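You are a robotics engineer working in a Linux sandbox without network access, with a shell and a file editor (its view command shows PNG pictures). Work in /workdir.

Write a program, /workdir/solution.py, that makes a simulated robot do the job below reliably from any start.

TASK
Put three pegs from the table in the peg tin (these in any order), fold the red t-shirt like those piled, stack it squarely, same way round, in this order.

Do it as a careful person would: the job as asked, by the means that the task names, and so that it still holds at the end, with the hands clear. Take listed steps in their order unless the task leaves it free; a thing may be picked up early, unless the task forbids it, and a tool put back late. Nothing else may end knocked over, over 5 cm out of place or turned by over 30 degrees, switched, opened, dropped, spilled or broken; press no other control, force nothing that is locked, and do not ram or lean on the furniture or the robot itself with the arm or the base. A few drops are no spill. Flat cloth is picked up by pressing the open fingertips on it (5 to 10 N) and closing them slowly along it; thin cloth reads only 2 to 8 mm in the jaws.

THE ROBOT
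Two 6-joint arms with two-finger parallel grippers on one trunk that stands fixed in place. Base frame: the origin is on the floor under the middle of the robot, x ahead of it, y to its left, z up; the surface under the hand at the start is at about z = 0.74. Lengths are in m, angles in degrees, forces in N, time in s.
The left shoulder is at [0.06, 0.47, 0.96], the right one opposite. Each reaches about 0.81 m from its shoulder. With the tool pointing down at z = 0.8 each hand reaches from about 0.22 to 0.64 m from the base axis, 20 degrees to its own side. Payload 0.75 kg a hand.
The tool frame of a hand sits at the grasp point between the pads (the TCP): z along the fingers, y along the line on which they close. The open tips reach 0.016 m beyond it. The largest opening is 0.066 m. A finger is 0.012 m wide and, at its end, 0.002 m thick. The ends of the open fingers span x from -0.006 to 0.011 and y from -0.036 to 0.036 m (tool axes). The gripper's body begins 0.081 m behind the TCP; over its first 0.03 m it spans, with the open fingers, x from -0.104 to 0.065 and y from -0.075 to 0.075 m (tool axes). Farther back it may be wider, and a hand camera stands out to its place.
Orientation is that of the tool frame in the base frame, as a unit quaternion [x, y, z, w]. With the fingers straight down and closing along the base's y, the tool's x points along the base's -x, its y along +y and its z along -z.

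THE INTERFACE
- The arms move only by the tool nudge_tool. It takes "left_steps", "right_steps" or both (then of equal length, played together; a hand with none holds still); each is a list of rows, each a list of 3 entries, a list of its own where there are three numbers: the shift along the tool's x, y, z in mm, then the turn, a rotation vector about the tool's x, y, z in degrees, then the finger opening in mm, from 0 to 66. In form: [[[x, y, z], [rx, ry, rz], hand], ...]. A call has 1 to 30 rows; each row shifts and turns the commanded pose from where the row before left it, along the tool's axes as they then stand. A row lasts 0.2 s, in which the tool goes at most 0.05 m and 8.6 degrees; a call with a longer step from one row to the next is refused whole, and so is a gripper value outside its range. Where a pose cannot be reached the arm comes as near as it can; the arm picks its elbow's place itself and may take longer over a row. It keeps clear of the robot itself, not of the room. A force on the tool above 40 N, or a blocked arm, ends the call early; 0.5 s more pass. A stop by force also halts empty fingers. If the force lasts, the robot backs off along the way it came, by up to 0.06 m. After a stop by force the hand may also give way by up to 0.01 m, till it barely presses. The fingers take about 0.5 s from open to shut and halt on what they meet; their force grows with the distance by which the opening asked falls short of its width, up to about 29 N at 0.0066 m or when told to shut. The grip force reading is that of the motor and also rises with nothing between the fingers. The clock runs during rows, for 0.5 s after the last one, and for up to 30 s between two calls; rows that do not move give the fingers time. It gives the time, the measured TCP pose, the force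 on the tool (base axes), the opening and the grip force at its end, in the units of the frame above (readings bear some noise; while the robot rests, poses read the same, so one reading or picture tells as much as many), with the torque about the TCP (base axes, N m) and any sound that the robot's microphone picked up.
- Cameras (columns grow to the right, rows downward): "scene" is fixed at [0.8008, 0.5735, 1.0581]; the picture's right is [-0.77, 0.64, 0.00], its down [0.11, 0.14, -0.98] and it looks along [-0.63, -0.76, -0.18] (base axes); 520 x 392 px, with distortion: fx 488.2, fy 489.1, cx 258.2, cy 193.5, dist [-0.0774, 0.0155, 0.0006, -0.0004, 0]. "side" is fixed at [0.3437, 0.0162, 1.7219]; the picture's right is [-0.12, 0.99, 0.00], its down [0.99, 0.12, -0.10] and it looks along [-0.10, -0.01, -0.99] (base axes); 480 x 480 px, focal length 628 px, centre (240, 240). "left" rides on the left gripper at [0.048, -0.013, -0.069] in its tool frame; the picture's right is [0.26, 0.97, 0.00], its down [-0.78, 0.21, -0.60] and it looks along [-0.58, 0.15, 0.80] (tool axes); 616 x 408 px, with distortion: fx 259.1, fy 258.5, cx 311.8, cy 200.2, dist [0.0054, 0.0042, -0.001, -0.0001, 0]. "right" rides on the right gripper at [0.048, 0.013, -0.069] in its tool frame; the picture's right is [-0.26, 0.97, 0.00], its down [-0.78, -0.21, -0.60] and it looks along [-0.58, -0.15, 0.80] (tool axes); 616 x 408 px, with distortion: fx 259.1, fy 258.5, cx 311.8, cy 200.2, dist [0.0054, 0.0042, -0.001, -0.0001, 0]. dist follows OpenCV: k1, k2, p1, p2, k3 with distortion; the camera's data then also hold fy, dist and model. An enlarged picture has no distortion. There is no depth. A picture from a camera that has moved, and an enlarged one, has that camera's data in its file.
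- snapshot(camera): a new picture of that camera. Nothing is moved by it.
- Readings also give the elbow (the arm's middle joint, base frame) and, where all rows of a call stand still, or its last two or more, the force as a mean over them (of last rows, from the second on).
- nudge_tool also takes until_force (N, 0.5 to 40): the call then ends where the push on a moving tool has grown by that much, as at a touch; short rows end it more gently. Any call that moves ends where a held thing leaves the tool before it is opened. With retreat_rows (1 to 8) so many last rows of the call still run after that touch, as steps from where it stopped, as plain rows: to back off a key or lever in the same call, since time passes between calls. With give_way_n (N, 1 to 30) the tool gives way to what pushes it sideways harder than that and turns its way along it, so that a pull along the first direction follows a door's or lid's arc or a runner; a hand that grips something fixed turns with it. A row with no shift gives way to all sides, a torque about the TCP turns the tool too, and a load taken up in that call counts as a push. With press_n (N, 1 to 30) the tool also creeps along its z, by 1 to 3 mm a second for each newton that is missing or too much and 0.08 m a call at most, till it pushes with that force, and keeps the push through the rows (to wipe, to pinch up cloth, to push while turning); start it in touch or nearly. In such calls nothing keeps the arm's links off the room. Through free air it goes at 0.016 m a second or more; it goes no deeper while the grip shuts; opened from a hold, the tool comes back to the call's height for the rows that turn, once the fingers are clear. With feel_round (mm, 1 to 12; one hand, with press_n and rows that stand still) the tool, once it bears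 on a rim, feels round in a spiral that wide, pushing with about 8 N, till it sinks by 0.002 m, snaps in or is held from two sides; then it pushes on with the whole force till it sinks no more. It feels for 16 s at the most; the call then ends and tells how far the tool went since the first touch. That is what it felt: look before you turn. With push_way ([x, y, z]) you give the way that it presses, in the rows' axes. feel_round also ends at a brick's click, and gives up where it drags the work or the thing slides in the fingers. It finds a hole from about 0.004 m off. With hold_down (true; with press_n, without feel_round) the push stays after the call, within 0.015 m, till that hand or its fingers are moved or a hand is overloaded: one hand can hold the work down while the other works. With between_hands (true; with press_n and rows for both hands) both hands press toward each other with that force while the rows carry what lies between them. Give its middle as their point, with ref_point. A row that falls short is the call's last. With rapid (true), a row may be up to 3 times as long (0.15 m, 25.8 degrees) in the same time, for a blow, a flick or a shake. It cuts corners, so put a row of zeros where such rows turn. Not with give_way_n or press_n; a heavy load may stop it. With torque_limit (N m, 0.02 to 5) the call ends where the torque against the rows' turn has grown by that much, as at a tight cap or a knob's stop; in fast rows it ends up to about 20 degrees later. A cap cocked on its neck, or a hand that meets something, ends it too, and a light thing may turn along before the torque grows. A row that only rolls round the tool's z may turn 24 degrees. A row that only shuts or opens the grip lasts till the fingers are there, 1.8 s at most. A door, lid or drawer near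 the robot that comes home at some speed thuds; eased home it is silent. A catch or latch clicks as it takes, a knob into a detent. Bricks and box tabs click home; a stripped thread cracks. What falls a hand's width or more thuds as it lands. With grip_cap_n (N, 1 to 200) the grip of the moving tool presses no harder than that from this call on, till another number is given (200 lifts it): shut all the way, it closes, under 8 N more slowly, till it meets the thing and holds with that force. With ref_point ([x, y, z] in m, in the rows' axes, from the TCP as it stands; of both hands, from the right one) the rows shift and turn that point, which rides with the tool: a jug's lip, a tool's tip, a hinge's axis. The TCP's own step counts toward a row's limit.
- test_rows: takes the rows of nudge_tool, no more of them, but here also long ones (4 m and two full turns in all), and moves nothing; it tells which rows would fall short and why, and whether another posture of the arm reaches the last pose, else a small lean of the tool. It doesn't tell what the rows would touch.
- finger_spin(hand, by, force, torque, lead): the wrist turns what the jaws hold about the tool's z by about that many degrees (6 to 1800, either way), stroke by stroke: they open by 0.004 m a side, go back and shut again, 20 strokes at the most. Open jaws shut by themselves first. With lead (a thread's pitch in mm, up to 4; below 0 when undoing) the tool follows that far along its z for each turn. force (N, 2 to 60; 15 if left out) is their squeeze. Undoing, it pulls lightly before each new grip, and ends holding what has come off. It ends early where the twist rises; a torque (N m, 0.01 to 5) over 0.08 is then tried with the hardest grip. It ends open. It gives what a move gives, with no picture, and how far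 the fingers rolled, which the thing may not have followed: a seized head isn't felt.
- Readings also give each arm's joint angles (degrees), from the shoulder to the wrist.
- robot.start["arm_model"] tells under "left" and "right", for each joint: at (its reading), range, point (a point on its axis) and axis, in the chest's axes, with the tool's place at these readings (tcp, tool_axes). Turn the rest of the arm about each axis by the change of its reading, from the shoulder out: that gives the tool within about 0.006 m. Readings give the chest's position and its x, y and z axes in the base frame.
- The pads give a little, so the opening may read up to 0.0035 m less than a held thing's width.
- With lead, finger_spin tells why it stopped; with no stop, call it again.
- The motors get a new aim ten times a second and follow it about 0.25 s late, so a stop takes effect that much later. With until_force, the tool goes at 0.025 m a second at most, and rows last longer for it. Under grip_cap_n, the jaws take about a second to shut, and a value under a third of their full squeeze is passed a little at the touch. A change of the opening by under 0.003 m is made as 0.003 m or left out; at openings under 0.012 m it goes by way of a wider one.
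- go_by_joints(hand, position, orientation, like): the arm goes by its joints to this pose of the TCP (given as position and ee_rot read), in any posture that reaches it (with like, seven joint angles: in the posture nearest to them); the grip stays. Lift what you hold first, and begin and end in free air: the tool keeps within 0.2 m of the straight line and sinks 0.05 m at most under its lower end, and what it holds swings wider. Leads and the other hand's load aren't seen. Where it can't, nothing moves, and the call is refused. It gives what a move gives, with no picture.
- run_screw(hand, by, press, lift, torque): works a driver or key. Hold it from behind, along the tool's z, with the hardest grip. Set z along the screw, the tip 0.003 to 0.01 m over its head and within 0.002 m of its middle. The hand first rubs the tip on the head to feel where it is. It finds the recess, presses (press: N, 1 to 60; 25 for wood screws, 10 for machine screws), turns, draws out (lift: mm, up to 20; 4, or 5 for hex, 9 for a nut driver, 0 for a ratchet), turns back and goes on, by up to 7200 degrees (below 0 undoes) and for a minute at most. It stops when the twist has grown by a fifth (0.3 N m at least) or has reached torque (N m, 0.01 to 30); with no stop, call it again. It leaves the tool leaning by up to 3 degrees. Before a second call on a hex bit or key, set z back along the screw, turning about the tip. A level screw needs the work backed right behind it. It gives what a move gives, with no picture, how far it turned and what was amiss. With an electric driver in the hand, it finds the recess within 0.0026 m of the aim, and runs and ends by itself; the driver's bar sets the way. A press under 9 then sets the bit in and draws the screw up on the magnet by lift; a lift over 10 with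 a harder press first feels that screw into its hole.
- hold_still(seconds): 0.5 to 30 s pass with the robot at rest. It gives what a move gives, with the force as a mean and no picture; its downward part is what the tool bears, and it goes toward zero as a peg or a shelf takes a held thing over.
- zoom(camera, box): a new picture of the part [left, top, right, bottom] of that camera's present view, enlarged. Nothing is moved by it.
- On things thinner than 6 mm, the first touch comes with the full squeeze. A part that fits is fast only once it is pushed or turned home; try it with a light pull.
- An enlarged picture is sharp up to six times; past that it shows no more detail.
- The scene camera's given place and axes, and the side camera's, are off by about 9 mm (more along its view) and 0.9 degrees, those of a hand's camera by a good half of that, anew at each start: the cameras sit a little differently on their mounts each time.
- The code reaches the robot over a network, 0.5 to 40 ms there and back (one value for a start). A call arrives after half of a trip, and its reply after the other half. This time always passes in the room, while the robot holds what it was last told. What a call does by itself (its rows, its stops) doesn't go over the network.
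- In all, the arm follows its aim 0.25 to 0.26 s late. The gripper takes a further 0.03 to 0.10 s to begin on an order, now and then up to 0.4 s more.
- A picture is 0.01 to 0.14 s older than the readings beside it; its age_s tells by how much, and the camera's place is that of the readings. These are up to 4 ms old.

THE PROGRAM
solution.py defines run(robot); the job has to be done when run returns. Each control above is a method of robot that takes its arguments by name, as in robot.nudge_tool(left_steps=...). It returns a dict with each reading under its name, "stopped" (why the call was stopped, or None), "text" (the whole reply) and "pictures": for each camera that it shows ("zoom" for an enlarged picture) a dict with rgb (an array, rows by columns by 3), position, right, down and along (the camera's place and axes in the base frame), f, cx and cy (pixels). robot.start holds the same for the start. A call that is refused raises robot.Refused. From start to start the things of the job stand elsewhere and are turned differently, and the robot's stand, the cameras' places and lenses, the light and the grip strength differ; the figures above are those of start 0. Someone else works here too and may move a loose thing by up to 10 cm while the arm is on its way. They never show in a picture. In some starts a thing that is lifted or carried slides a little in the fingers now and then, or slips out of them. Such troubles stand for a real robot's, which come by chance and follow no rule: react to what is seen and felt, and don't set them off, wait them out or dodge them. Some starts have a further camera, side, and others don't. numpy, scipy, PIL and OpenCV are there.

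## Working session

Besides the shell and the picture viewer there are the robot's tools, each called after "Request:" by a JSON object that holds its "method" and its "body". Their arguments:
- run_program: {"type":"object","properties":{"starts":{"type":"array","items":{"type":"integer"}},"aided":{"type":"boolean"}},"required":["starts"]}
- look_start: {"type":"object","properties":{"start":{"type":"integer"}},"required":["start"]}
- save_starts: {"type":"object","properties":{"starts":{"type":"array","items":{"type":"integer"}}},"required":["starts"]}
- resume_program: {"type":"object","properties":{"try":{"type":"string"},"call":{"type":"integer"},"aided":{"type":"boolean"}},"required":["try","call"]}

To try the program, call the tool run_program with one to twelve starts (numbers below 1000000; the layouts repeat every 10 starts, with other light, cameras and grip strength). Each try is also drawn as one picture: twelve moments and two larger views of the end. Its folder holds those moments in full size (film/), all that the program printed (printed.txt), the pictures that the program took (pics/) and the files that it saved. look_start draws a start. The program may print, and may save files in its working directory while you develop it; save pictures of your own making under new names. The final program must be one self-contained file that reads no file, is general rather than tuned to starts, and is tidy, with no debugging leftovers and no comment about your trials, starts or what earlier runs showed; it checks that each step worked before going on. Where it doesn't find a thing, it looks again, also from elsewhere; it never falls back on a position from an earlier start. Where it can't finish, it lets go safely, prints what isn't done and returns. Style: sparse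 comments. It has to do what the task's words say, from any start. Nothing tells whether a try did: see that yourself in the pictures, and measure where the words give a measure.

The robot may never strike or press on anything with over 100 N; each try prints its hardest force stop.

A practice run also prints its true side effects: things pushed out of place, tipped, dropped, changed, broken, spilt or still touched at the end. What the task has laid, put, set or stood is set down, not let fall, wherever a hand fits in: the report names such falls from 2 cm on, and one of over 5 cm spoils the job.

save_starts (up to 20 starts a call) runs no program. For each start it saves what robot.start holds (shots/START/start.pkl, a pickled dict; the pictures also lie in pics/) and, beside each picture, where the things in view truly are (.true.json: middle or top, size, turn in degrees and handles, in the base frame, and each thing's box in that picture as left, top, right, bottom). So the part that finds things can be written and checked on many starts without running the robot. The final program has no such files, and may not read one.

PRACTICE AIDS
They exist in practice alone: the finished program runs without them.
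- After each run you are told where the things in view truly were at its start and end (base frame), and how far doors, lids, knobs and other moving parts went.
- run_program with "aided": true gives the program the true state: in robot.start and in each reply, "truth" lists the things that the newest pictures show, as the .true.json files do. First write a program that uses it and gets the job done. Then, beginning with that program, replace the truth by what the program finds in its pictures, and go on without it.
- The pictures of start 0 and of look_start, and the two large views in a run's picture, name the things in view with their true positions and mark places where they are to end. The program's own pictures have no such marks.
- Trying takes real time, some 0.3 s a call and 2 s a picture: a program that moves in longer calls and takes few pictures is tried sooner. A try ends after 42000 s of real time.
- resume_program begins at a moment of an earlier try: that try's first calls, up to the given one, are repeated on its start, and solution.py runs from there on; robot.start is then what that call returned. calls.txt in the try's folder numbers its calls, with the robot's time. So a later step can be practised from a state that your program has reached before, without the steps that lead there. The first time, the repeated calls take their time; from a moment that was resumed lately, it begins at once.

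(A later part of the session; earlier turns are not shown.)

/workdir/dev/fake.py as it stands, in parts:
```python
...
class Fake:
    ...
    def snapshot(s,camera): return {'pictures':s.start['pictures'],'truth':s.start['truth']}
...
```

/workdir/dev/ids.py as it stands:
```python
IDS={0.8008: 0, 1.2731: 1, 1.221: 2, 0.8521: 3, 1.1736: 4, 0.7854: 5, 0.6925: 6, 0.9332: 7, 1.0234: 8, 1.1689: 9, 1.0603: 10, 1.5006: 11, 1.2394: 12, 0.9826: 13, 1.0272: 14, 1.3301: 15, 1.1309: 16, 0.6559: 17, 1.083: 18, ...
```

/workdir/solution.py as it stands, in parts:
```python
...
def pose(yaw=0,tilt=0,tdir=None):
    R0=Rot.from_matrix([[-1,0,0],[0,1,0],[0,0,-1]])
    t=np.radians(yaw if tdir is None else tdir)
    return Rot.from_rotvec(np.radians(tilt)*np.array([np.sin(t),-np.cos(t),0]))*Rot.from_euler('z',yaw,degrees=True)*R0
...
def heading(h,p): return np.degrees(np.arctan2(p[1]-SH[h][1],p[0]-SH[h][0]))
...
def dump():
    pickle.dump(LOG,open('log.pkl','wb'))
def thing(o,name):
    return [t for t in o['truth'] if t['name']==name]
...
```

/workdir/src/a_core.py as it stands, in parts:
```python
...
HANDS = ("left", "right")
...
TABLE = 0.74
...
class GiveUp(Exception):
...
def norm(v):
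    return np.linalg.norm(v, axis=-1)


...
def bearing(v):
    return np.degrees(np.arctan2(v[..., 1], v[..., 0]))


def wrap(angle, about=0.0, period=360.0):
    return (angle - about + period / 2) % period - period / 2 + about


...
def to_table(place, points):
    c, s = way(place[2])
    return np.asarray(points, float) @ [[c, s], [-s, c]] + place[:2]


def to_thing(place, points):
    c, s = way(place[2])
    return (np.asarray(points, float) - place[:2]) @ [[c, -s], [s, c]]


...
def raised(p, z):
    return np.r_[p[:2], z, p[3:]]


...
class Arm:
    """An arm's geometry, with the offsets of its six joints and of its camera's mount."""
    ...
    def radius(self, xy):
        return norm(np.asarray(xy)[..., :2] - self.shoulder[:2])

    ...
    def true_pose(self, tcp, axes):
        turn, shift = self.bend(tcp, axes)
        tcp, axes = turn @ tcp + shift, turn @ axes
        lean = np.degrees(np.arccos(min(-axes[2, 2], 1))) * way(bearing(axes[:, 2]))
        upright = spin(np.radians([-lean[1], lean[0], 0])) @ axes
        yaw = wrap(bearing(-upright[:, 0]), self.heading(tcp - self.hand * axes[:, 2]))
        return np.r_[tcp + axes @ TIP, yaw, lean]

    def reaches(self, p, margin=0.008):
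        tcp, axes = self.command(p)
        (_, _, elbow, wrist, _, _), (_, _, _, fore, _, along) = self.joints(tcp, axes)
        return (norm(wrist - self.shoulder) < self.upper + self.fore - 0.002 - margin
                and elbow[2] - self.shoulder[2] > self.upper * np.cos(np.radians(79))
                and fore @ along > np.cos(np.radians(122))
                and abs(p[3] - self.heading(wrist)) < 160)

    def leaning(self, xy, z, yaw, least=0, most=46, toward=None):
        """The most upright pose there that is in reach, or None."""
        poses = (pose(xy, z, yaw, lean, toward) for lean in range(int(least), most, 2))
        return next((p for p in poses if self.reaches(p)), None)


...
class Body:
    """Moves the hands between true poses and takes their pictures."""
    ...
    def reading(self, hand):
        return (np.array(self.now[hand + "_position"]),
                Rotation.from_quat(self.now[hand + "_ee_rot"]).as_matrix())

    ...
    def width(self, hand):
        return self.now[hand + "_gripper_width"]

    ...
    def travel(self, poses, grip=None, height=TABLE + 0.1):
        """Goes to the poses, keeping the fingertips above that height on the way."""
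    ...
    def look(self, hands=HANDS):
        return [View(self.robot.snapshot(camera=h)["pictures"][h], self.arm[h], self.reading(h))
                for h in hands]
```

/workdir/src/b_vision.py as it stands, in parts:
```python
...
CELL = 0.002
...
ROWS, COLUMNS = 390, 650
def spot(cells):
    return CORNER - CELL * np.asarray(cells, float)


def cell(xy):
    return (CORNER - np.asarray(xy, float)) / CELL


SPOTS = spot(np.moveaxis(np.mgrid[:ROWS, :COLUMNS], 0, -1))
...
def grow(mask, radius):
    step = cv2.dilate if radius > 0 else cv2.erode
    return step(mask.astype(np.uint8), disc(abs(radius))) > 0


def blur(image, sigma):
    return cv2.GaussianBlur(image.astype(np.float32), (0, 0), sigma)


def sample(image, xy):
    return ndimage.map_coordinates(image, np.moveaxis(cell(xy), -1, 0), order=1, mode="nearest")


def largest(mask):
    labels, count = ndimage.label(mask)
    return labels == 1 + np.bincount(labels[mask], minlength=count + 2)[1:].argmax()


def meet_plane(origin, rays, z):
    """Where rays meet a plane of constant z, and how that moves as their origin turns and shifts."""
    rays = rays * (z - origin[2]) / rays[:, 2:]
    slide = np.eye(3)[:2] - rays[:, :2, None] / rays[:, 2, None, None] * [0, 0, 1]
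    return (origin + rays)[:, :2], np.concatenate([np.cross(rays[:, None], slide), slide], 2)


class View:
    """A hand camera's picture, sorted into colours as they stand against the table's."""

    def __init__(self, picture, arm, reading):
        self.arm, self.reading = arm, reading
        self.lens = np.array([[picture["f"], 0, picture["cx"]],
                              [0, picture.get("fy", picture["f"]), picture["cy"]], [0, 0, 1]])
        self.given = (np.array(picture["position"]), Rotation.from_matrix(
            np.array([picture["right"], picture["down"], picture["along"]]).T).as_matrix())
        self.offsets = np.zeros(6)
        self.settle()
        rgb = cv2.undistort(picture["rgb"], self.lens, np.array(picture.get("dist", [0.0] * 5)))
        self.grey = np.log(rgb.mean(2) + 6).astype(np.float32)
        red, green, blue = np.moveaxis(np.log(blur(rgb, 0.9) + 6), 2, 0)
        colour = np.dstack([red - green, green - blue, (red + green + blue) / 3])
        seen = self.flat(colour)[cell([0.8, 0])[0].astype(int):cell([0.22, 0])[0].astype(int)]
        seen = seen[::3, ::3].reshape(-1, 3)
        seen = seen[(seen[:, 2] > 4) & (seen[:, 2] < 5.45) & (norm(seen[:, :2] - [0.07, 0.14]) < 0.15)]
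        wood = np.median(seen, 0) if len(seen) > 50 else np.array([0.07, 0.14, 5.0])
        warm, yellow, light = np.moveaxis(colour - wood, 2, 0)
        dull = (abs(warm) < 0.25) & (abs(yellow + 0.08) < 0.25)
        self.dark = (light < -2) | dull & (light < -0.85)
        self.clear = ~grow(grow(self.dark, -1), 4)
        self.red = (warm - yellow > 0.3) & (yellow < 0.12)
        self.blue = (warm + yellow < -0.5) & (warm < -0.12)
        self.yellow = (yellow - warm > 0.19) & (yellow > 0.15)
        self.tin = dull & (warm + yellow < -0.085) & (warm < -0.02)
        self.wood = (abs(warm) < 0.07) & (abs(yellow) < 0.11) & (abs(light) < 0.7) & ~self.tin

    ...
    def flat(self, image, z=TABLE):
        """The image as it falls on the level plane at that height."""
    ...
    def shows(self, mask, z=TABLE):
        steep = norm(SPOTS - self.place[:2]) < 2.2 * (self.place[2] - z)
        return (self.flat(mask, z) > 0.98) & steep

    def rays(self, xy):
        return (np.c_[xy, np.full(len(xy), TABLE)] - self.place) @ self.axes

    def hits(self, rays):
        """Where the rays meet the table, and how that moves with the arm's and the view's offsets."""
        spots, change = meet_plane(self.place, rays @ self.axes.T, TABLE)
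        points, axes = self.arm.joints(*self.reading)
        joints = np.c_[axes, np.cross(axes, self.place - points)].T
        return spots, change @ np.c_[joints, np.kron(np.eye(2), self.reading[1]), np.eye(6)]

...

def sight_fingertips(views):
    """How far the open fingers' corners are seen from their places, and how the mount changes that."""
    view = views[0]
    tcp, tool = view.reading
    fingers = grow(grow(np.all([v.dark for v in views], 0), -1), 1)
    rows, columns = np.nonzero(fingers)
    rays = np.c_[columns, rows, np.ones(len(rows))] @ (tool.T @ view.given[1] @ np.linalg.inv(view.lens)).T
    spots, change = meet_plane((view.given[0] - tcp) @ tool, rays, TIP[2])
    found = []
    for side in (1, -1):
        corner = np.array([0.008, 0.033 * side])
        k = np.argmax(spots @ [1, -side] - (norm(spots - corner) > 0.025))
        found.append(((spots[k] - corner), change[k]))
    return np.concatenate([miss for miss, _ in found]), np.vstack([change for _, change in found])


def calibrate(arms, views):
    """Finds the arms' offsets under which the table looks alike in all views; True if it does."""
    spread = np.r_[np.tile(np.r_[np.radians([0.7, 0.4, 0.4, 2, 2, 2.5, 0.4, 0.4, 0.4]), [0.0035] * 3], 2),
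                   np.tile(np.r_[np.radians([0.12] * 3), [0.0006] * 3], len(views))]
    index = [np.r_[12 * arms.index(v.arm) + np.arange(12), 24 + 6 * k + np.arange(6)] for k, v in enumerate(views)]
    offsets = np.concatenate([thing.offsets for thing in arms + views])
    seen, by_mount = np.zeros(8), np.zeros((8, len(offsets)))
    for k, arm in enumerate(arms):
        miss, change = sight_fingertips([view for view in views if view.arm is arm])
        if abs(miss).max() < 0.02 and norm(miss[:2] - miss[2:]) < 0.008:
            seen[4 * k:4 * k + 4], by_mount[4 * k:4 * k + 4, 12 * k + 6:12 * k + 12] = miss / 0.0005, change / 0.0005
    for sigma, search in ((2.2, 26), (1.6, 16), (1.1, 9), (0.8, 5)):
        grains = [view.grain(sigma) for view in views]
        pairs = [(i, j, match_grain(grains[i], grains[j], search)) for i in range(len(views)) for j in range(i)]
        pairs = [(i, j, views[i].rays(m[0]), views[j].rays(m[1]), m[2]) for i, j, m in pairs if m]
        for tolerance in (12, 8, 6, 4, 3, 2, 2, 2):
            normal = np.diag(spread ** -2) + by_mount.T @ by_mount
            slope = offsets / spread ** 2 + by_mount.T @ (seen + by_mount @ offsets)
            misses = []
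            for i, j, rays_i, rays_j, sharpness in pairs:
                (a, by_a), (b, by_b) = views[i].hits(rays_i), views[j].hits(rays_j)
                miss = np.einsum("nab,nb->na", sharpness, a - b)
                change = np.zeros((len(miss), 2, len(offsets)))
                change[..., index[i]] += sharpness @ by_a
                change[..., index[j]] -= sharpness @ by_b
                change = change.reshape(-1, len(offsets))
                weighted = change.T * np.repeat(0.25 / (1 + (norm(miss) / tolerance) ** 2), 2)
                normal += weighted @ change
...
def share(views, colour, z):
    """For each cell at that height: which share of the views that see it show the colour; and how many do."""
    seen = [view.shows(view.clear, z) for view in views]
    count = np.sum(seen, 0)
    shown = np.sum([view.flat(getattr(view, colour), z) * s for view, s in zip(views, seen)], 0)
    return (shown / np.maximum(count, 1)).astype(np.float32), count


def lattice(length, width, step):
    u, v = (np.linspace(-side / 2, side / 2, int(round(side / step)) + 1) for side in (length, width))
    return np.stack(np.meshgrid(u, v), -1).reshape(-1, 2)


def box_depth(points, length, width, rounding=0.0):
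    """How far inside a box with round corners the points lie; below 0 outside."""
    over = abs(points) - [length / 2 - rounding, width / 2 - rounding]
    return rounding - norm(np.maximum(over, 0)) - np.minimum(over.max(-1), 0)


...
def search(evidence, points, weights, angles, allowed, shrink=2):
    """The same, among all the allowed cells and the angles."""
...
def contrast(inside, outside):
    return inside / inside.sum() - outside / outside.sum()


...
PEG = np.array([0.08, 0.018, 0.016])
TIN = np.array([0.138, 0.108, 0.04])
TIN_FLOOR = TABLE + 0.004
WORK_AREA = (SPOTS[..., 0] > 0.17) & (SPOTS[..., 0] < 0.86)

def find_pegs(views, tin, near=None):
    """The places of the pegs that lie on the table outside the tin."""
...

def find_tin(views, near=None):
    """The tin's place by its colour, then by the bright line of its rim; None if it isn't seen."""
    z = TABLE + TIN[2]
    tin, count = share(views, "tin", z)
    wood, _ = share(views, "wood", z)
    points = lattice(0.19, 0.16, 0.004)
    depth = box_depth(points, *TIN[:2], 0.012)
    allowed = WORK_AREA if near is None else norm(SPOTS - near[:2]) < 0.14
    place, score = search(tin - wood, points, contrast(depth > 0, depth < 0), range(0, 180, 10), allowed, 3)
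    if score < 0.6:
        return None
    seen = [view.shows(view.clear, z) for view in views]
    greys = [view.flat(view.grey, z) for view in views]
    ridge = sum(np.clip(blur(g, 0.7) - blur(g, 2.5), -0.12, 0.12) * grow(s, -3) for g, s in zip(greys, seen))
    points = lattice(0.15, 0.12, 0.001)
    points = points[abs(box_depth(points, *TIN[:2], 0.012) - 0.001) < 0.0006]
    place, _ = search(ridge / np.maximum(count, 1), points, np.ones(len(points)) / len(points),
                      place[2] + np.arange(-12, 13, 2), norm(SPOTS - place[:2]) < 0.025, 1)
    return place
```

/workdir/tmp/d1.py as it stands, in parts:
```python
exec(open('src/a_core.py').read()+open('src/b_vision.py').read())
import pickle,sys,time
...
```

```bash
cd /workdir; python - <<'E'
s=open('src/b_vision.py').read()
a=s.index('def sight_fingertips'); b=s.index('def calibrate'); s=s[:a]+s[b:]
a=s.index('    seen, by_mount ='); b=s.index('    for sigma, search in ((2.2'); s=s[:a]+s[b:]
s=s.replace('''            normal = np.diag(spread ** -2) + by_mount.T @ by_mount
            slope = offsets / spread ** 2 + by_mount.T @ (seen + by_mount @ offsets)
            misses = []
''','''            normal, slope, misses = np.diag(spread ** -2), offsets / spread ** 2, []
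''')
a=s.index('def meet_plane'); b=s.index('class View'); s=s[:a]+s[b:]
s=s.replace('''        spots, change = meet_plane(self.place, rays @ self.axes.T, TABLE)
''','''        rays = rays @ self.axes.T
        rays *= (TABLE - self.place[2]) / rays[:, 2:]
        slide = np.eye(3)[:2] - rays[:, :2, None] / rays[:, 2, None, None] * [0, 0, 1]
        change = np.concatenate([np.cross(rays[:, None], slide), slide], 2)
''').replace("return spots, change @ np.c_","return (self.place + rays)[:, :2], change @ np.c_")
open('src/b_vision.py','w').write(s)
E
cat > dev/show.py <<'E'
def classes(v):
    o=np.dstack([np.exp(v.grey)*.5]*3)
    for m,c in((v.wood,(90,130,150)),(v.tin,(255,255,255)),(v.red,(0,0,255)),(v.blue,(255,0,0)),(v.yellow,(0,255,255)),(~v.clear,(60,0,60))): o[m]=c
    return np.uint8(o)
def plan_view(V,z=TABLE+.01):
    o=np.zeros((ROWS,COLUMNS,3))
    for n,c in(('wood',(90,130,150)),('tin',(255,255,255)),('red',(0,0,255)),('blue',(255,0,0)),('yellow',(0,255,255))):
        o+=share(V,n,z)[0][...,None]*c
    return np.uint8(np.clip(o,0,255))
def draw(o,xy,c=(0,255,0),closed=True):
    p=np.int32(np.rint(cell(np.atleast_2d(xy))[:,::-1]))
    if len(p)==1: cv2.circle(o,tuple(p[0].tolist()),3,c,1)
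    else: cv2.polylines(o,[p],closed,c,1)
def drawbox(o,place,size,c=(0,255,0)): draw(o,to_table(place,np.array([[1,1],[1,-1],[-1,-1],[-1,1]])*np.array(size[:2])/2),c)
def grid(ims,n):
    h=max(i.shape[0] for i in ims); w=max(i.shape[1] for i in ims); ims=[np.pad(i,((0,h-i.shape[0]),(0,w-i.shape[1]),(0,0))) for i in ims]
    ims+=[ims[0]*0]*(-len(ims)%n); return np.vstack([np.hstack(ims[i:i+n]) for i in range(0,len(ims),n)])
def label(o,t): o=np.ascontiguousarray(o); cv2.putText(o,str(t),(3,14),0,.5,(0,255,0),1); return o
E
cat > tmp/d4.py <<'E'
exec(open('src/a_core.py').read()+open('src/b_vision.py').read()+open('dev/show.py').read())
import pickle
ims=[];top=[]
for s in (0,3,4):
    L=[e for e in pickle.load(open(f'runs/004_start{s}/log.pkl','rb'))]; st=pickle.load(open(f'shots/{s}/start.pkl','rb'))
    arms={h:Arm(h,st) for h in HANDS}
    V=[View(e['pic'],arms[e['cam']],(np.array(e['state'][e['cam']+'_position']),Rotation.from_quat(e['state'][e['cam']+'_ee_rot']).as_matrix())) for k,e in enumerate(L[:18]) if k//2 in [0,4,5,6,7]]
    calibrate(list(arms.values()),V); tin=find_tin(V); o=plan_view(V); drawbox(o,tin,TIN)
    for p in find_pegs(V,tin): drawbox(o,p,PEG)
    top.append(cv2.resize(o,(540,324))); ims+=[cv2.resize(classes(V[k]),(540,324)) for k in (1,4,7)]
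cv2.imwrite('tmp/a.png',grid(top+ims[0::3]+ims[1::3]+ims[2::3],3))
E
python tmp/d4.py
```

```text
(no output)
```

View /workdir/tmp/a.png

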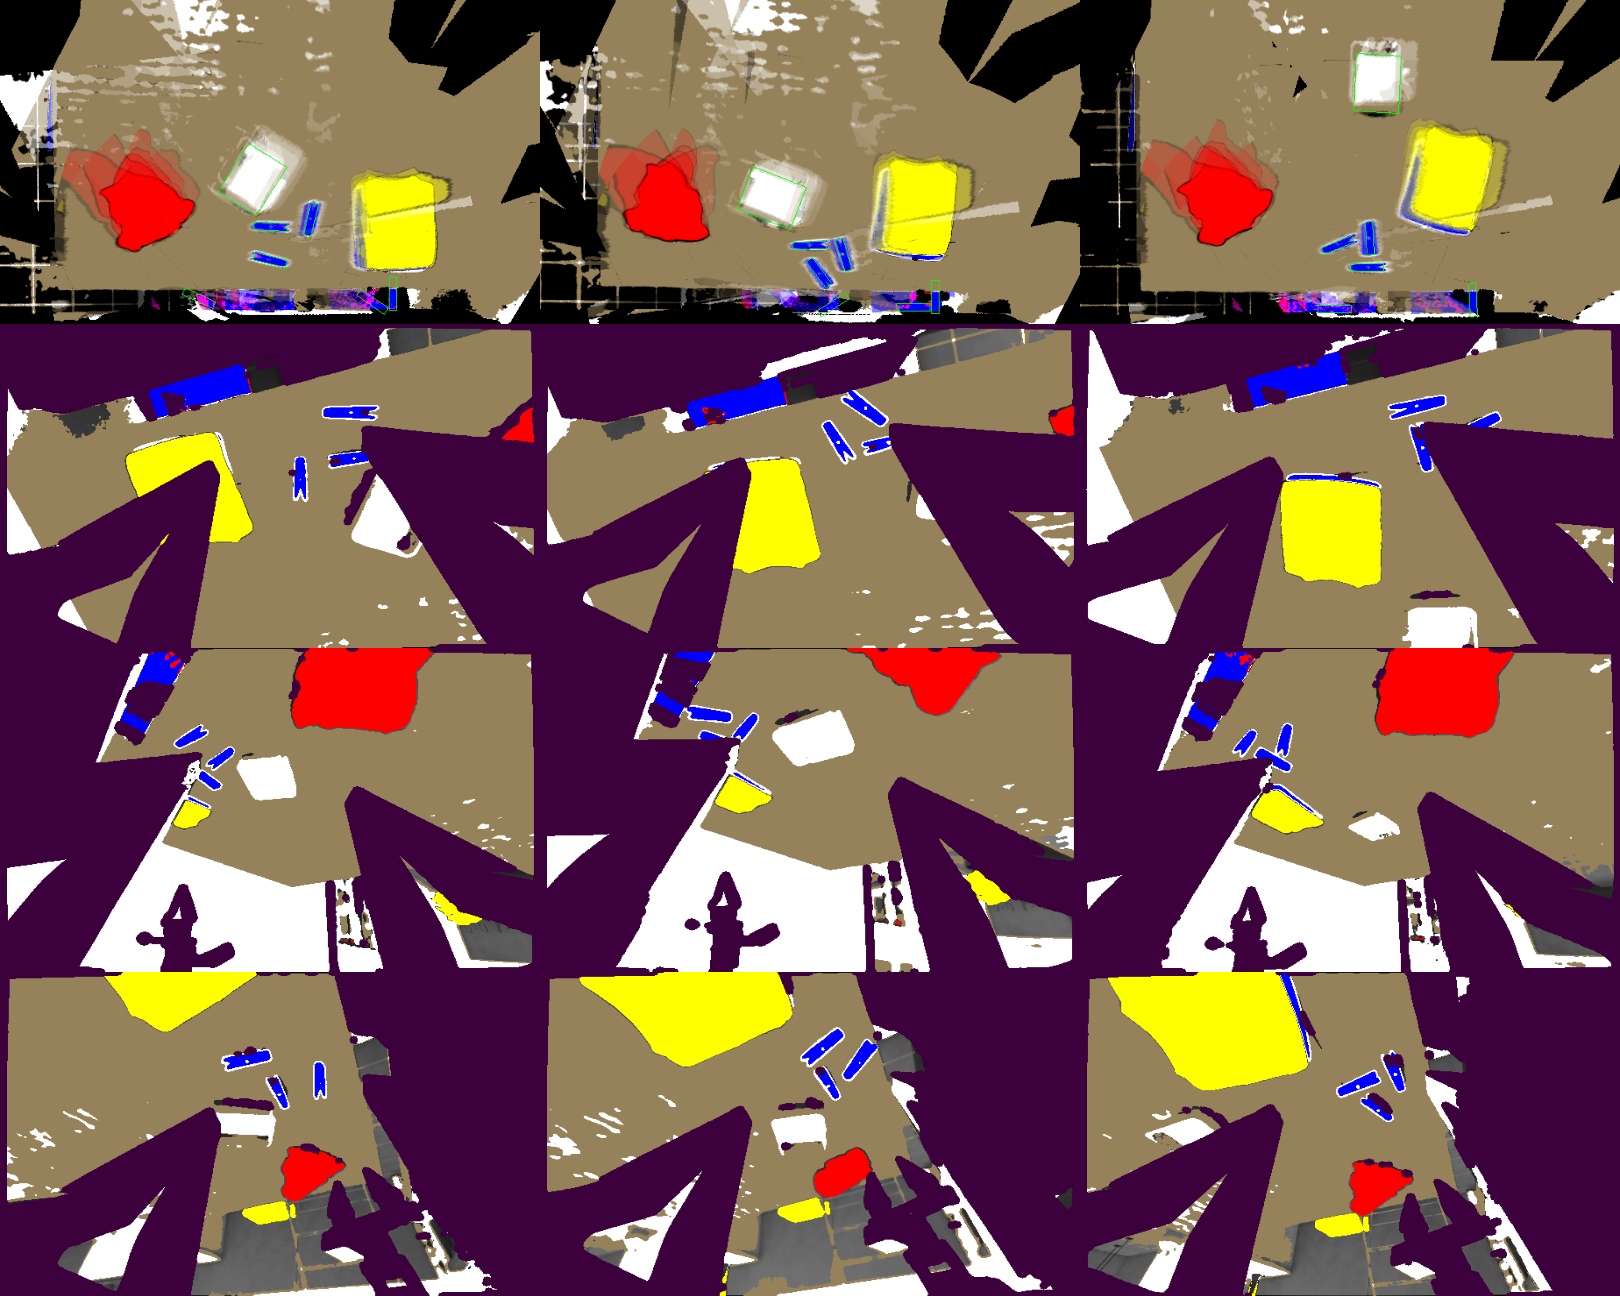

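```bash
cd /workdir; python - <<'E'
s=open('src/b_vision.py').read()
s=s.replace('''        self.dark = (light < -2) | dull & (light < -0.85)
        self.clear = ~grow(grow(self.dark, -1), 4)
''','''        self.clear = ~grow(grow((light < -2) | dull & (light < -0.85), -3), 7)
''')
a=s.index('WORK_AREA ='); b=s.index('def find_tin')
s=s[:a]+'''

def filled(xy):
    return cv2.fillPoly(np.zeros((ROWS, COLUMNS), np.uint8), [np.int32(np.rint(cell(xy)[:, ::-1]))], 1) > 0


def distance_to(mask):
    return cv2.distanceTransform(np.uint8(~mask), cv2.DIST_L2, 5) * CELL


def find_table(views):
    wood = largest(grow(share(views, "wood", TABLE)[0] > 0.55, -5))
    return grow(filled(cv2.convexHull(np.float32(SPOTS[wood]))[:, 0]), 4)


def find_pegs(views, tin, area, near=None):
    """The places of the pegs that lie in the area, outside the tin."""
    blue, _ = share(views, "blue", TABLE + 0.7 * PEG[2])
    evidence = np.maximum(2 * blue - 1, 0) * area * (box_depth(to_thing(tin, SPOTS), *TIN[:2]) < 0)
    allowed = area if near is None else area & (norm(SPOTS - near[:2]) < 0.025)
    points = lattice(0.11, 0.046, 0.002)
    depth = box_depth(points, *PEG[:2])
    weights = contrast(depth > 0, depth < -0.003)
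    pegs = []
    while allowed.any() and len(pegs) < (6 if near is None else 1):
        place, score = search(evidence, points, weights, range(0, 180, 12), allowed)
        if score < 0.42:
            break
        pegs.append(place)
        evidence[box_depth(to_thing(place, SPOTS), *PEG[:2]) > -0.004] = 0
    return pegs


'''+s[b:]
s=s.replace("def find_tin(views, near=None):","def find_tin(views, area):").replace('''    allowed = WORK_AREA if near is None else norm(SPOTS - near[:2]) < 0.14
''','').replace("range(0, 180, 10), allowed, 3)","range(0, 180, 10), area, 3)")
s+='''class Bundle:
    """The outline of a folded garment: its place (the angle along its length), size and height."""

    def __init__(self, mask, z):
        self.mask, self.z = mask, z
        middle, size, angle = cv2.minAreaRect(np.float32(SPOTS[mask]))
        self.place = np.r_[middle, angle + 90 * (size[1] > size[0])]
        self.length, self.width = max(size) + CELL, min(size) + CELL


def outline(views, colour, area, z, level=0.7):
    return largest(grow(grow((share(views, colour, z)[0] > level) & area, -2), 2))


def agreed_height(views, colour, area, heights):
    """The height at which the views agree best on the outline of the coloured thing."""
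    def doubt(z):
        part, _ = share(views, colour, z)
        return (part * (1 - part))[area].sum()
    return min(heights, key=doubt)


def find_pile(views, area):
    """The top shirt of the pile, with the angle toward its collar; None if it isn't seen."""
    rough = outline(views, "yellow", area, TABLE + 0.03)
    if rough.sum() * CELL ** 2 < 0.025:
        return None
    around = grow(rough, 20)
    z = agreed_height(views, "yellow", around, TABLE + np.arange(0.01, 0.08, 0.004))
    pile = Bundle(outline(views, "yellow", around, z), z + 0.008)
    if pile.mask.sum() * CELL ** 2 < 0.85 * pile.length * pile.width:
        return None
    along, across = np.moveaxis(to_thing(pile.place, SPOTS), -1, 0)
    seams = []
    for view in views:
        grey = view.flat(view.grey, pile.z)
        seen = grow(view.shows(view.clear & view.yellow, pile.z), -4) & (abs(across) < 0.3 * pile.width)
        lines = (blur(grey, 0.7) - blur(grey, 2)) ** 2
        ends = [lines[seen & (end * along > 0.25 * pile.length)] for end in (1, -1)]
        if min(map(len, ends)) > 300:
            seams.append(np.log(ends[0].mean() / ends[1].mean()))
    if not seams:
        return None
    pile.place[2] = wrap(pile.place[2] + 180 * (np.mean(seams) < 0))
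    return pile


'''
open('src/b_vision.py','w').write(s)
E
cat > src/c_pegs.py <<'E'
# ---------------------------------------------------------------- the table's things

SHIRT_AREA = filled(np.array([[0.2, 0.19], [0.42, 0.19], [0.42, 0.26], [0.59, 0.26], [0.68, 0.13],
                              [0.68, -0.13], [0.59, -0.26], [0.42, -0.26], [0.42, -0.19], [0.2, -0.19]]))
TOUR = [{"left": (0.26, 0.15, 1.07, 0, -8), "right": (0.26, -0.15, 1.07, 0, -8)},
        {"left": (0.33, 0.28, 1.00, -65, 0), "right": (0.30, -0.42, 1.04, 0, -15)},
        {"left": (0.47, 0.16, 1.00, -90, 5), "right": (0.46, -0.36, 1.03, 60, 0)},
        {"left": (0.42, 0.12, 0.95, -30, 0), "right": (0.40, -0.20, 1.00, -45, 0)},
        {"left": (0.30, 0.24, 1.08, -30, -12), "right": (0.42, -0.26, 1.03, 15, -18)}]


class Room:
    """The robot and what it knows of the table."""

    def __init__(self, robot):
        self.body = Body(robot)
        self.table = self.pile = self.tin = self.tin_home = None
        self.pegs = []

    def survey(self):
        body = self.body
        views = [View(body.now["pictures"][h], body.arm[h], body.reading(h)) for h in HANDS]
        for shift in (0, 0.06, -0.03):
            for stop in TOUR:
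                body.move(leg({h: pose((x + shift, y), z - abs(shift), yaw, lean)
                               for h, (x, y, z, yaw, lean) in stop.items()}, dict.fromkeys(HANDS, OPEN)))
                views += body.look()
            if calibrate(list(body.arm.values()), views):
                self.table = find_table(views)
                self.pile = find_pile(views, self.table)
                self.tin = find_tin(views, self.table)
                if self.pile is not None and self.tin is not None:
                    self.pegs = find_pegs(views, self.tin, self.free())
                    return
            views = views[-4:]
        raise GiveUp("the tin and the pile weren't found")

    def free(self):
        return self.table & ~grow(self.pile.mask, 9)

    def lookout(self, hand, xy, turn=0.0):
        """A pose from which the hand's camera sees that spot between the open fingers."""
        arm = self.body.arm[hand]
        yaw = arm.heading(xy) + turn
        for back in np.arange(0.1, 0.6, 0.03):
            lean = np.clip(np.degrees(np.arctan2(back, 0.33)) - 32, -15, 20)
            p = pose(xy[:2] - back * way(yaw), TABLE + 0.28, yaw, lean)
            p[0] = max(p[0], 0.25)
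            if arm.reaches(p):
                break
        return p

    def stand_by(self, xy):
        """A pose for the left hand from which it watches the right one work."""
        place = np.array([0.3 + 0.4 * max(xy[0] - 0.3, 0), max(xy[1] + 0.3, 0.17)])
        return pose(place, TABLE + 0.3, bearing(xy[:2] - place), 0)

    def look_at(self, xy, turn=0.0):
        self.body.travel({"right": self.lookout("right", xy, turn), "left": self.stand_by(xy)}, {"right": OPEN})
        return self.body.look()

    def update_tin(self, views):
        tin = find_tin(views, self.table & (norm(SPOTS - self.tin[:2]) < 0.16))
        if tin is not None:
            self.tin = np.r_[tin[:2], wrap(tin[2], self.tin[2], 180)]
        return tin is not None

    def seek_tin(self):
        views = []
        for turn in (0, -40, 40):
            views += self.look_at(self.tin, turn)
            if self.update_tin(views):
                return views
        self.survey()
        return self.look_at(self.tin)

    # ------------------------------------------------------------ pegs

    def stow_pegs(self, count=3):
        leave = max(len(self.pegs) - count, 0)
        slots = []
        for _ in range(4 * count):
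            if len(self.pegs) <= leave:
                if self.count_pegs() >= count or len(self.pegs) <= leave:
                    break
            peg = max(self.pegs, key=lambda p: (self.finger_room(p), -norm(p[:2] - self.tin[:2])))
            self.pegs = [p for p in self.pegs if p is not peg]
            held = self.pick_peg(peg, self.peg_slot(slots)[0])
            if held is None or not self.place_peg(held, slots):
                self.count_pegs()
        else:
            self.count_pegs()
        return len(self.pegs) <= leave

    def count_pegs(self):
        """Looks over the table for loose pegs; gives the number that the blue in the tin stands for."""
        views = self.seek_tin()
        inside = box_depth(to_thing(self.tin, SPOTS), *TIN[:2]) > 0
        blue = max((view.flat(view.blue, TABLE + TIN[2]) * inside).sum() for view in views)
        self.body.travel({h: pose((0.27, 0.17 * SIDE[h] - 0.06), 1.07, 0, -8) for h in HANDS})
        self.pegs = find_pegs(views + self.body.look(), self.tin, self.free())
        return 0 if self.pegs else blue * CELL ** 2 / (0.6 * PEG[0] * PEG[1])

    def finger_room(self, peg):
        fingers = to_table(peg, [[0, 0.02], [0, -0.02]])
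        gaps = [-box_depth(to_thing(p, fingers), *PEG[:2]).max() for p in self.pegs if p is not peg]
        return min(gaps + [-box_depth(to_thing(self.tin, fingers), *TIN[:2]).max() - 0.01, 0.015])

    def peg_slot(self, taken):
        """The best pose to let a peg go in, and its place in the tin, beside those taken."""
        arm, inner = self.body.arm["right"], TIN[:2] - 0.01
        body = lattice(PEG[0], PEG[1], 0.018)
        best = -np.inf, None, None
        for angle in range(0, 360, 15):
            yaw = wrap(self.tin[2] + angle)
            least = arm.leaning(self.tin[:2] - 0.02 * way(yaw), TIN_FLOOR + 0.01, yaw)
            if least is None or abs(wrap(yaw - arm.heading(self.tin))) > 100:
                continue
            for xy in lattice(0.048, 0.048, 0.008):
                slot = np.r_[xy, angle]
                points = to_table(slot, body)
                score = min(box_depth(points, *inner).min(), 0.012)
                for other in taken:
                    score -= 0.3 * max(box_depth(to_thing(other, points), *PEG[:2]).max() + 0.004, 0)
                    score -= 0.3 * max(0.022 - norm(other[:2] - xy), 0)
                if len(taken) < 2:
                    score += 0.15 * min(abs(to_thing(slot, [0, 0])[1]), 0.021)
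                if score < best[0]:
                    continue
                p = arm.leaning(to_table(self.tin, xy), TIN_FLOOR + 0.01, yaw, norm(least[4:]))
                if p is not None:
                    lean = norm(p[4:])
                    back = 0.028 * np.tan(np.radians(lean)) + 0.01
                    fingers = to_table(slot, [[-back, 0.024], [-back, -0.024], [0.01, 0.024], [0.01, -0.024]])
                    score += min(box_depth(fingers, *inner).min() - 0.004, 0) - 0.0002 * lean
                    if score > best[0]:
                        best = score, p, slot
        if best[1] is None:
            raise GiveUp("the tin is out of reach")
        return best[1:]

    def peg_grip(self, peg, lean):
        """A clear pose to take the peg in, leaning as nearly as may be as it will over the tin."""
        arm = self.body.arm["right"]
        yaw = wrap(peg[2], arm.heading(peg), 180)
        for tilt in [t for t in (25, 15) if t < lean + 5] + [0, -10, -20, 15]:
            for turn in (yaw, wrap(yaw + 180, arm.heading(peg))):
                p = pose(peg[:2], TABLE + 0.004 + 0.008 * np.sin(np.radians(abs(tilt))), turn, tilt)
                if arm.reaches(p) and self.body.can(leg({"right": raised(p, TABLE + 0.1)}), leg({"right": p})):
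                    return p
        return None

    def pick_peg(self, peg, slot):
        """Takes the peg up; gives the lean that it is held with, or None."""
        body = self.body
        if body.aim("right")[2] < TABLE + 0.09:
            body.move(leg({"right": raised(body.aim("right"), TABLE + 0.1)}))
        grip = self.peg_grip(peg, norm(slot[4:]))
        if grip is None:
            return None
        body.travel({"right": raised(grip, TABLE + 0.06), "left": self.stand_by(self.tin)}, {"right": OPEN})
        seen = find_pegs(body.look(["right"]), self.tin, self.free(), peg)
        if not seen or abs(wrap(seen[0][2] - peg[2], 0, 180)) > 25:
            return None
        lean = grip[4:] @ way(grip[3])
        grip = pose(seen[0], grip[2], wrap(seen[0][2], grip[3], 180), lean) + body.lag("right")
        arrived = body.move(leg({"right": grip + 0.022 * UP}, {"right": 38}, rows=2),
                            leg({"right": grip}, speed=0.05))
        if arrived and body.at("right")[2] < TABLE + 0.013:
            body.move(leg(grip={"right": 0}, rows=3), leg(rows=2), leg({"right": grip + 0.025 * UP}, speed=0.1))
            if 0.009 < body.width("right") < 0.026:
                return lean
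        body.move(leg({"right": grip + 0.004 * UP}, speed=0.1), leg(grip={"right": 38}))
        return None

    def place_peg(self, lean, slots):
        body = self.body
        for _ in range(3):
            goal, slot = self.peg_slot(slots)
            droop = PEG[0] / 2 * np.sin(np.radians(abs(norm(goal[4:]) - lean)))
            over = raised(goal, TABLE + TIN[2] + 0.014 + droop)
            way_there = np.linspace(body.aim("right"), over, 20)
            blocked = ((box_depth(to_thing(self.tin, way_there[:, :2]), *TIN[:2]) > -0.075)
                       | (sample(distance_to(self.pile.mask), way_there[:, :2]) < 0.075))
            rise = way_there[max(blocked.argmax() - 1, 0)]
            low = max(body.aim("right")[2], TABLE + 0.03 + droop * blocked.argmax() / 20)
            body.move(leg({"right": raised(rise, low)}), leg({"right": raised(rise, over[2])}), leg({"right": over}))
            if body.width("right") < 0.009:
                return False
            before = self.tin
            if not self.update_tin(body.look(["left"])) and not self.update_tin(body.look()):
                break
            if norm(self.tin[:2] - before[:2]) < 0.012 and abs(self.tin[2] - before[2]) < 10:
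                goal = np.r_[to_table(self.tin, slot[:2]), goal[2] + 0.7 * droop, goal[3:]] + body.lag("right")
                body.move(leg({"right": raised(goal, over[2])}), leg({"right": goal}, speed=0.06))
                body.move(leg(grip={"right": 1000 * body.width("right") + 9}), leg(rows=1),
                          leg({"right": raised(goal, TABLE + 0.1)}, speed=0.12))
                slots.append(slot)
                return True
        self.set_peg_down(lean)
        return False

    def set_peg_down(self, lean):
        body = self.body
        here = body.aim("right")
        spot_ = pose((0.32, -0.15), TABLE + 0.006, body.arm["right"].heading((0.32, -0.15)), lean)
        body.move(leg({"right": raised(spot_, here[2])}), leg({"right": spot_}, speed=0.08),
                  leg(grip={"right": 38}))

    # ------------------------------------------------------------ the tin

    def tin_room(self, taken):
        """For each spot, the gap that the tin would leave there to what is taken."""
        half = int(norm(TIN[:2]) / 2 / CELL) + 1
        offsets = CELL * np.moveaxis(np.mgrid[-half:half + 1, -half:half + 1], 0, -1)
        shape = box_depth(to_thing([0, 0, self.tin[2]], offsets), *TIN[:2], 0.012) > 0
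        return distance_to(cv2.dilate(np.uint8(taken), np.uint8(shape)) > 0)

    def park_tin(self):
        """Slides the tin off the part of the table where the shirt is to be folded."""
        for _ in range(3):
            self.seek_tin()
            room = self.tin_room(SHIRT_AREA)
            if sample(room, self.tin[None, :2])[0] > 0:
                return
            if self.tin_home is None:
                self.tin_home = self.tin
            cost = (norm(SPOTS - self.tin[:2]) + 3 * np.maximum(self.body.arm["right"].radius(SPOTS) - 0.66, 0)
                    + 30 * np.maximum(0.012 - room, 0)
                    + 10 * np.maximum(0.045 - self.tin_room(self.pile.mask), 0)
                    + 50 * np.maximum(0.02 - self.tin_room(~self.table), 0))
            self.slide_tin(np.r_[spot(np.unravel_index(cost.argmin(), cost.shape)), self.tin[2]], self.pile.mask)

    def return_tin(self):
        for _ in range(4):
            if self.tin_home is None:
                break
            views = self.seek_tin()
            turn = wrap(self.tin_home[2] - self.tin[2], 0, 180)
            if norm(self.tin[:2] - self.tin_home[:2]) < 0.02 and abs(turn) < 12:
                self.tin_home = None
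            else:
                taken = self.pile.mask | outline(views, "red", self.table, TABLE + 0.02)
                self.slide_tin(np.r_[self.tin_home[:2], self.tin[2] + turn], taken)
        return self.tin_home is None

    def slide_tin(self, goal, taken):
        body, arm = self.body, self.body.arm["right"]
        room = self.tin_room(taken)

        def route_cost(via):
            points = np.r_[np.linspace(self.tin[:2], via, 15), np.linspace(via, goal[:2], 15)]
            return (norm(via - self.tin[:2]) + norm(goal[:2] - via) + 0.1 * arm.radius(via)
                    + 20 * np.maximum(0.025 - sample(room, points), 0).mean())

        middle = (self.tin + goal) / 2
        route = [self.tin, np.r_[min(middle[:2] + lattice(0.24, 0.24, 0.02), key=route_cost), middle[2]], goal]
        grips = []
        for wall in (0, 90, 180, 270):
            out = TIN[wall % 180 // 90] / 2 - 0.002
            for along in (0, 0.015, -0.015, 0.03, -0.03):
                xy = to_table([0, 0, wall], [out, along])
                yaw = wrap(self.tin[2] + wall + 90, arm.heading(self.tin), 180) - self.tin[2]
                for lean in range(0, 42, 4):
                    poses = [pose(to_table(p, xy), TABLE + TIN[2] - 0.016, p[2] + yaw, lean) for p in route]
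                    if all(arm.reaches(p) for p in poses):
                        grips.append((lean + 150 * abs(along), poses))
                        break
        if not grips:
            raise GiveUp("the tin can't be reached to move it")
        first, via, last = min(grips, key=lambda g: g[0])[1]
        body.travel({"right": first + 0.04 * UP}, {"right": OPEN})
        before = self.tin
        self.update_tin(body.look())
        if norm(self.tin[:2] - before[:2]) > 0.01 or abs(self.tin[2] - before[2]) > 10:
            return
        first = first + body.lag("right")
        if body.move(leg({"right": first + 0.03 * UP}, {"right": 30}, rows=2), leg({"right": first}, speed=0.06)):
            body.move(leg(grip={"right": 0}, rows=3), leg(rows=2))
            if 0.001 < body.width("right") < 0.012:
                if body.move(leg({"right": via + 0.003 * UP}, speed=0.12), leg({"right": last + 0.003 * UP}, speed=0.12),
                             leg({"right": last})):
                    self.tin = goal
                else:
                    self.tin = np.r_[body.at("right")[:2] + before[:2] - first[:2], before[2]]
        body.move(leg(grip={"right": 24}), leg({"right": raised(body.aim("right"), TABLE + 0.1)}, speed=0.12))


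E
cat > dev/spy.py <<'E'
# dev only: records every call
import pickle as _pk, time as _tm, traceback as _tb, sys as _sys
_LOG=[]; _TXT=[]; _T0=_tm.time()
def say(*a):
    _TXT.append(' '.join(str(np.round(x,3) if isinstance(x,(np.ndarray,float)) else x) for x in a))
    with open('log.txt','a') as f: f.write(_TXT[-1]+'\n')
def _dump(): _pk.dump(_LOG,open('log.pkl','wb'))
def _who():
    return '<'.join([f.name for f in _tb.extract_stack()[::-1] if f.name not in('_who','call','move','look','<listcomp>','travel','can','run','_run')][:2])
class Spy:
    def __init__(s,r):
        s.r=r; s.Refused=r.Refused; s.start=r.start; s.n=0; s.body=None; s.truth={}; s.note(r.start,'start',{})
    def note(s,o,name,kw):
        e={k:v for k,v in o.items() if k!='pictures'}; e.update(n=s.n,call=name,who=_who(),kw=kw,pictures={})
        for c,p in (o.get('pictures') or {}).items():
            e['pictures'][c]=dict(p,rgb=None,jpg=cv2.imencode('.jpg',p['rgb'],[cv2.IMWRITE_JPEG_QUALITY,97,cv2.IMWRITE_JPEG_SAMPLING_FACTOR,cv2.IMWRITE_JPEG_SAMPLING_FACTOR_444])[1])
        if s.body: e['offsets']={h:a.offsets.copy() for h,a in s.body.arm.items()}
        for t in o.get('truth') or []: s.truth[t['name']]=t
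        _LOG.append(e)
    def __getattr__(s,name):
        def call(**kw):
            try: o=getattr(s.r,name)(**kw)
            except s.r.Refused as x: say('REFUSED',name,_who(),x); raise
            s.n+=1; s.note(o,name,kw)
            if name=='test_rows' and 'fall short' in o['text']: say(f'#{s.n}',_who(),o['text'][:150].replace('\n',' '))
            return o
        return call
def _watch(spy,body):
    spy.body=body; mv=body.move
    def move(*legs,**kw):
        plan=body.plan(legs); goal={h:body.arm[h].true_pose(*r[-1][1]) for h,r in plan.items()}; t0=body.now['t']
        ok=mv(*legs,**kw); o=body.now
        say(f"#{spy.n} {_who()} rows {len(next(iter(plan.values())))} t {o['t']} real {_tm.time()-_T0:.0f}",'' if ok else f"FAILED {o['stopped']}",*[f"\n     {h[0]} {np.round(g[:3],3).tolist()} {np.round(g[3:]).tolist()} e {np.round((body.at(h)-g)[:3]*1e3).tolist()} F {o[h+'_force']} w {o[h+'_gripper_width']*1e3:.1f}" for h,g in goal.items()])
        return ok
    body.move=move
def peek(spy,tag,cams=('side','scene')):
    for c in cams:
        spy.snapshot(camera=c); _LOG[-1]['tag']=tag
    t=spy.truth.get('red t-shirt')
    if t: say('   PEEK',tag,{k:v for k,v in t.items() if k not in('name','corners')})
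    _dump()
def run(robot):
    spy=Spy(robot)
    try: experiment(spy,IDS.get(round(float(robot.start['pictures']['scene']['position'][0]),4)))
    except Exception: say(_tb.format_exc()); print(_tb.format_exc()[-300:])
    _dump()
E
cat > dev/exp8.py <<'E'
def experiment(spy,S):
    room=Room(spy); body=room.body; _watch(spy,body)
    room.survey()
    for h in HANDS: say(h,np.degrees(body.arm[h].offsets[:9]),body.arm[h].offsets[9:])
    say('pile',room.pile.place,room.pile.length,room.pile.width,room.pile.z,'tin',room.tin,'pegs',*room.pegs)
    say('stowed',room.stow_pegs()); peek(spy,'pegs')
    room.park_tin(); peek(spy,'parked')
    for stop in [{'left':(.26,.17,1.07,0,-8),'right':(.26,-.13,1.07,0,-8)},{'left':(.44,.2,1.03,-20,-22),'right':(.36,-.08,1.0,70,0)},{'left':(.53,.25,1.0,-140,0),'right':(.5,-.1,1.0,110,0)}]:
        body.travel({h:pose((x,y),z,yaw,lean) for h,(x,y,z,yaw,lean) in stop.items()},dict.fromkeys(HANDS,OPEN)); body.look(); _LOG[-1]['tag']=_LOG[-2]['tag']='heap'
    say('returned',room.return_tin())
E
cat > dev/build.sh <<'E'
#!/bin/sh
# usage: dev/build.sh dev/expN.py
cd /workdir; cat src/[a-y]_*.py dev/ids.py dev/spy.py $1 > solution.py; python -m pyflakes solution.py 2>/dev/null; python -c "import ast;ast.parse(open('solution.py').read())"
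E
chmod +x dev/build.sh; dev/build.sh dev/exp8.py; cat dev/fake.py; head -c 300 dev/ids.py
```

```text
# dry run of solution.py against a stub robot (catches typos and reach problems)
import pickle,json,glob,sys,os,numpy as np,importlib.util
from scipy.spatial.transform import Rotation as Rot
class Fake:
    class Refused(Exception): pass
    def __init__(s,k):
        s.start=pickle.load(open(f'/workdir/shots/{k}/start.pkl','rb'))
        s.start['truth']=[t for f in sorted(glob.glob(f'/workdir/shots/{k}/pics/*.true.json')) for t in json.load(open(f))['things']]
        s.o=dict(s.start)
    def nudge_tool(s,**k):
        o=dict(s.o)
        for h in('left','right'):
            rows=k.get(h+'_steps')
            if rows:
                assert len(rows)<=30
                p=np.array(o[h+'_position']);R=Rot.from_quat(o[h+'_ee_rot']); m=3 if k.get('rapid') else 1
                for d,r,g in rows:
                    assert np.linalg.norm(d)<=50*m and (np.linalg.norm(r)<=8.6*m or (abs(r[0])+abs(r[1])<1e-6 and abs(r[2])<=24)) and 0<=g<=66,(d,r,g)
                    p=p+R.apply(d)/1000;R=R*Rot.from_rotvec(r,degrees=True)
                o[h+'_position']=p.tolist();o[h+'_ee_rot']=R.as_quat().tolist();o[h+'_gripper_width']=max(g,3)/1000; n=len(rows)
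        o['t']=round(o['t']+.5+.2*n,1); s.o=o; return o
    def test_rows(s,**k): return {'text':''}
    def hold_still(s,**k): return s.o
    def snapshot(s,camera): return {'pictures':s.start['pictures'],'truth':s.start['truth']}
os.makedirs('/workdir/tmp/fake',exist_ok=True); os.chdir('/workdir/tmp/fake')
for k in sys.argv[1].split(','):
    sp=importlib.util.spec_from_file_location('s','/workdir/solution.py'); m=importlib.util.module_from_spec(sp); sp.loader.exec_module(m)
    r=Fake(int(k)); m.run(r); print(k,r.o['t'],[l for l in m.TXT if 'reach' in l][:6])
IDS={0.8008: 0, 1.2731: 1, 1.221: 2, 0.8521: 3, 1.1736: 4, 0.7854: 5, 0.6925: 6, 0.9332: 7, 1.0234: 8, 1.1689: 9, 1.0603: 10, 1.5006: 11, 1.2394: 12, 0.9826: 13, 1.0272: 14, 1.3301: 15, 1.1309: 16, 0.6559: 17, 1.083: 18, 0.8615: 19, 0.6858: 20, 1.2409: 21, 1.2165: 22, 0.9083: 23, 1.235: 24, 0.9652: 
```

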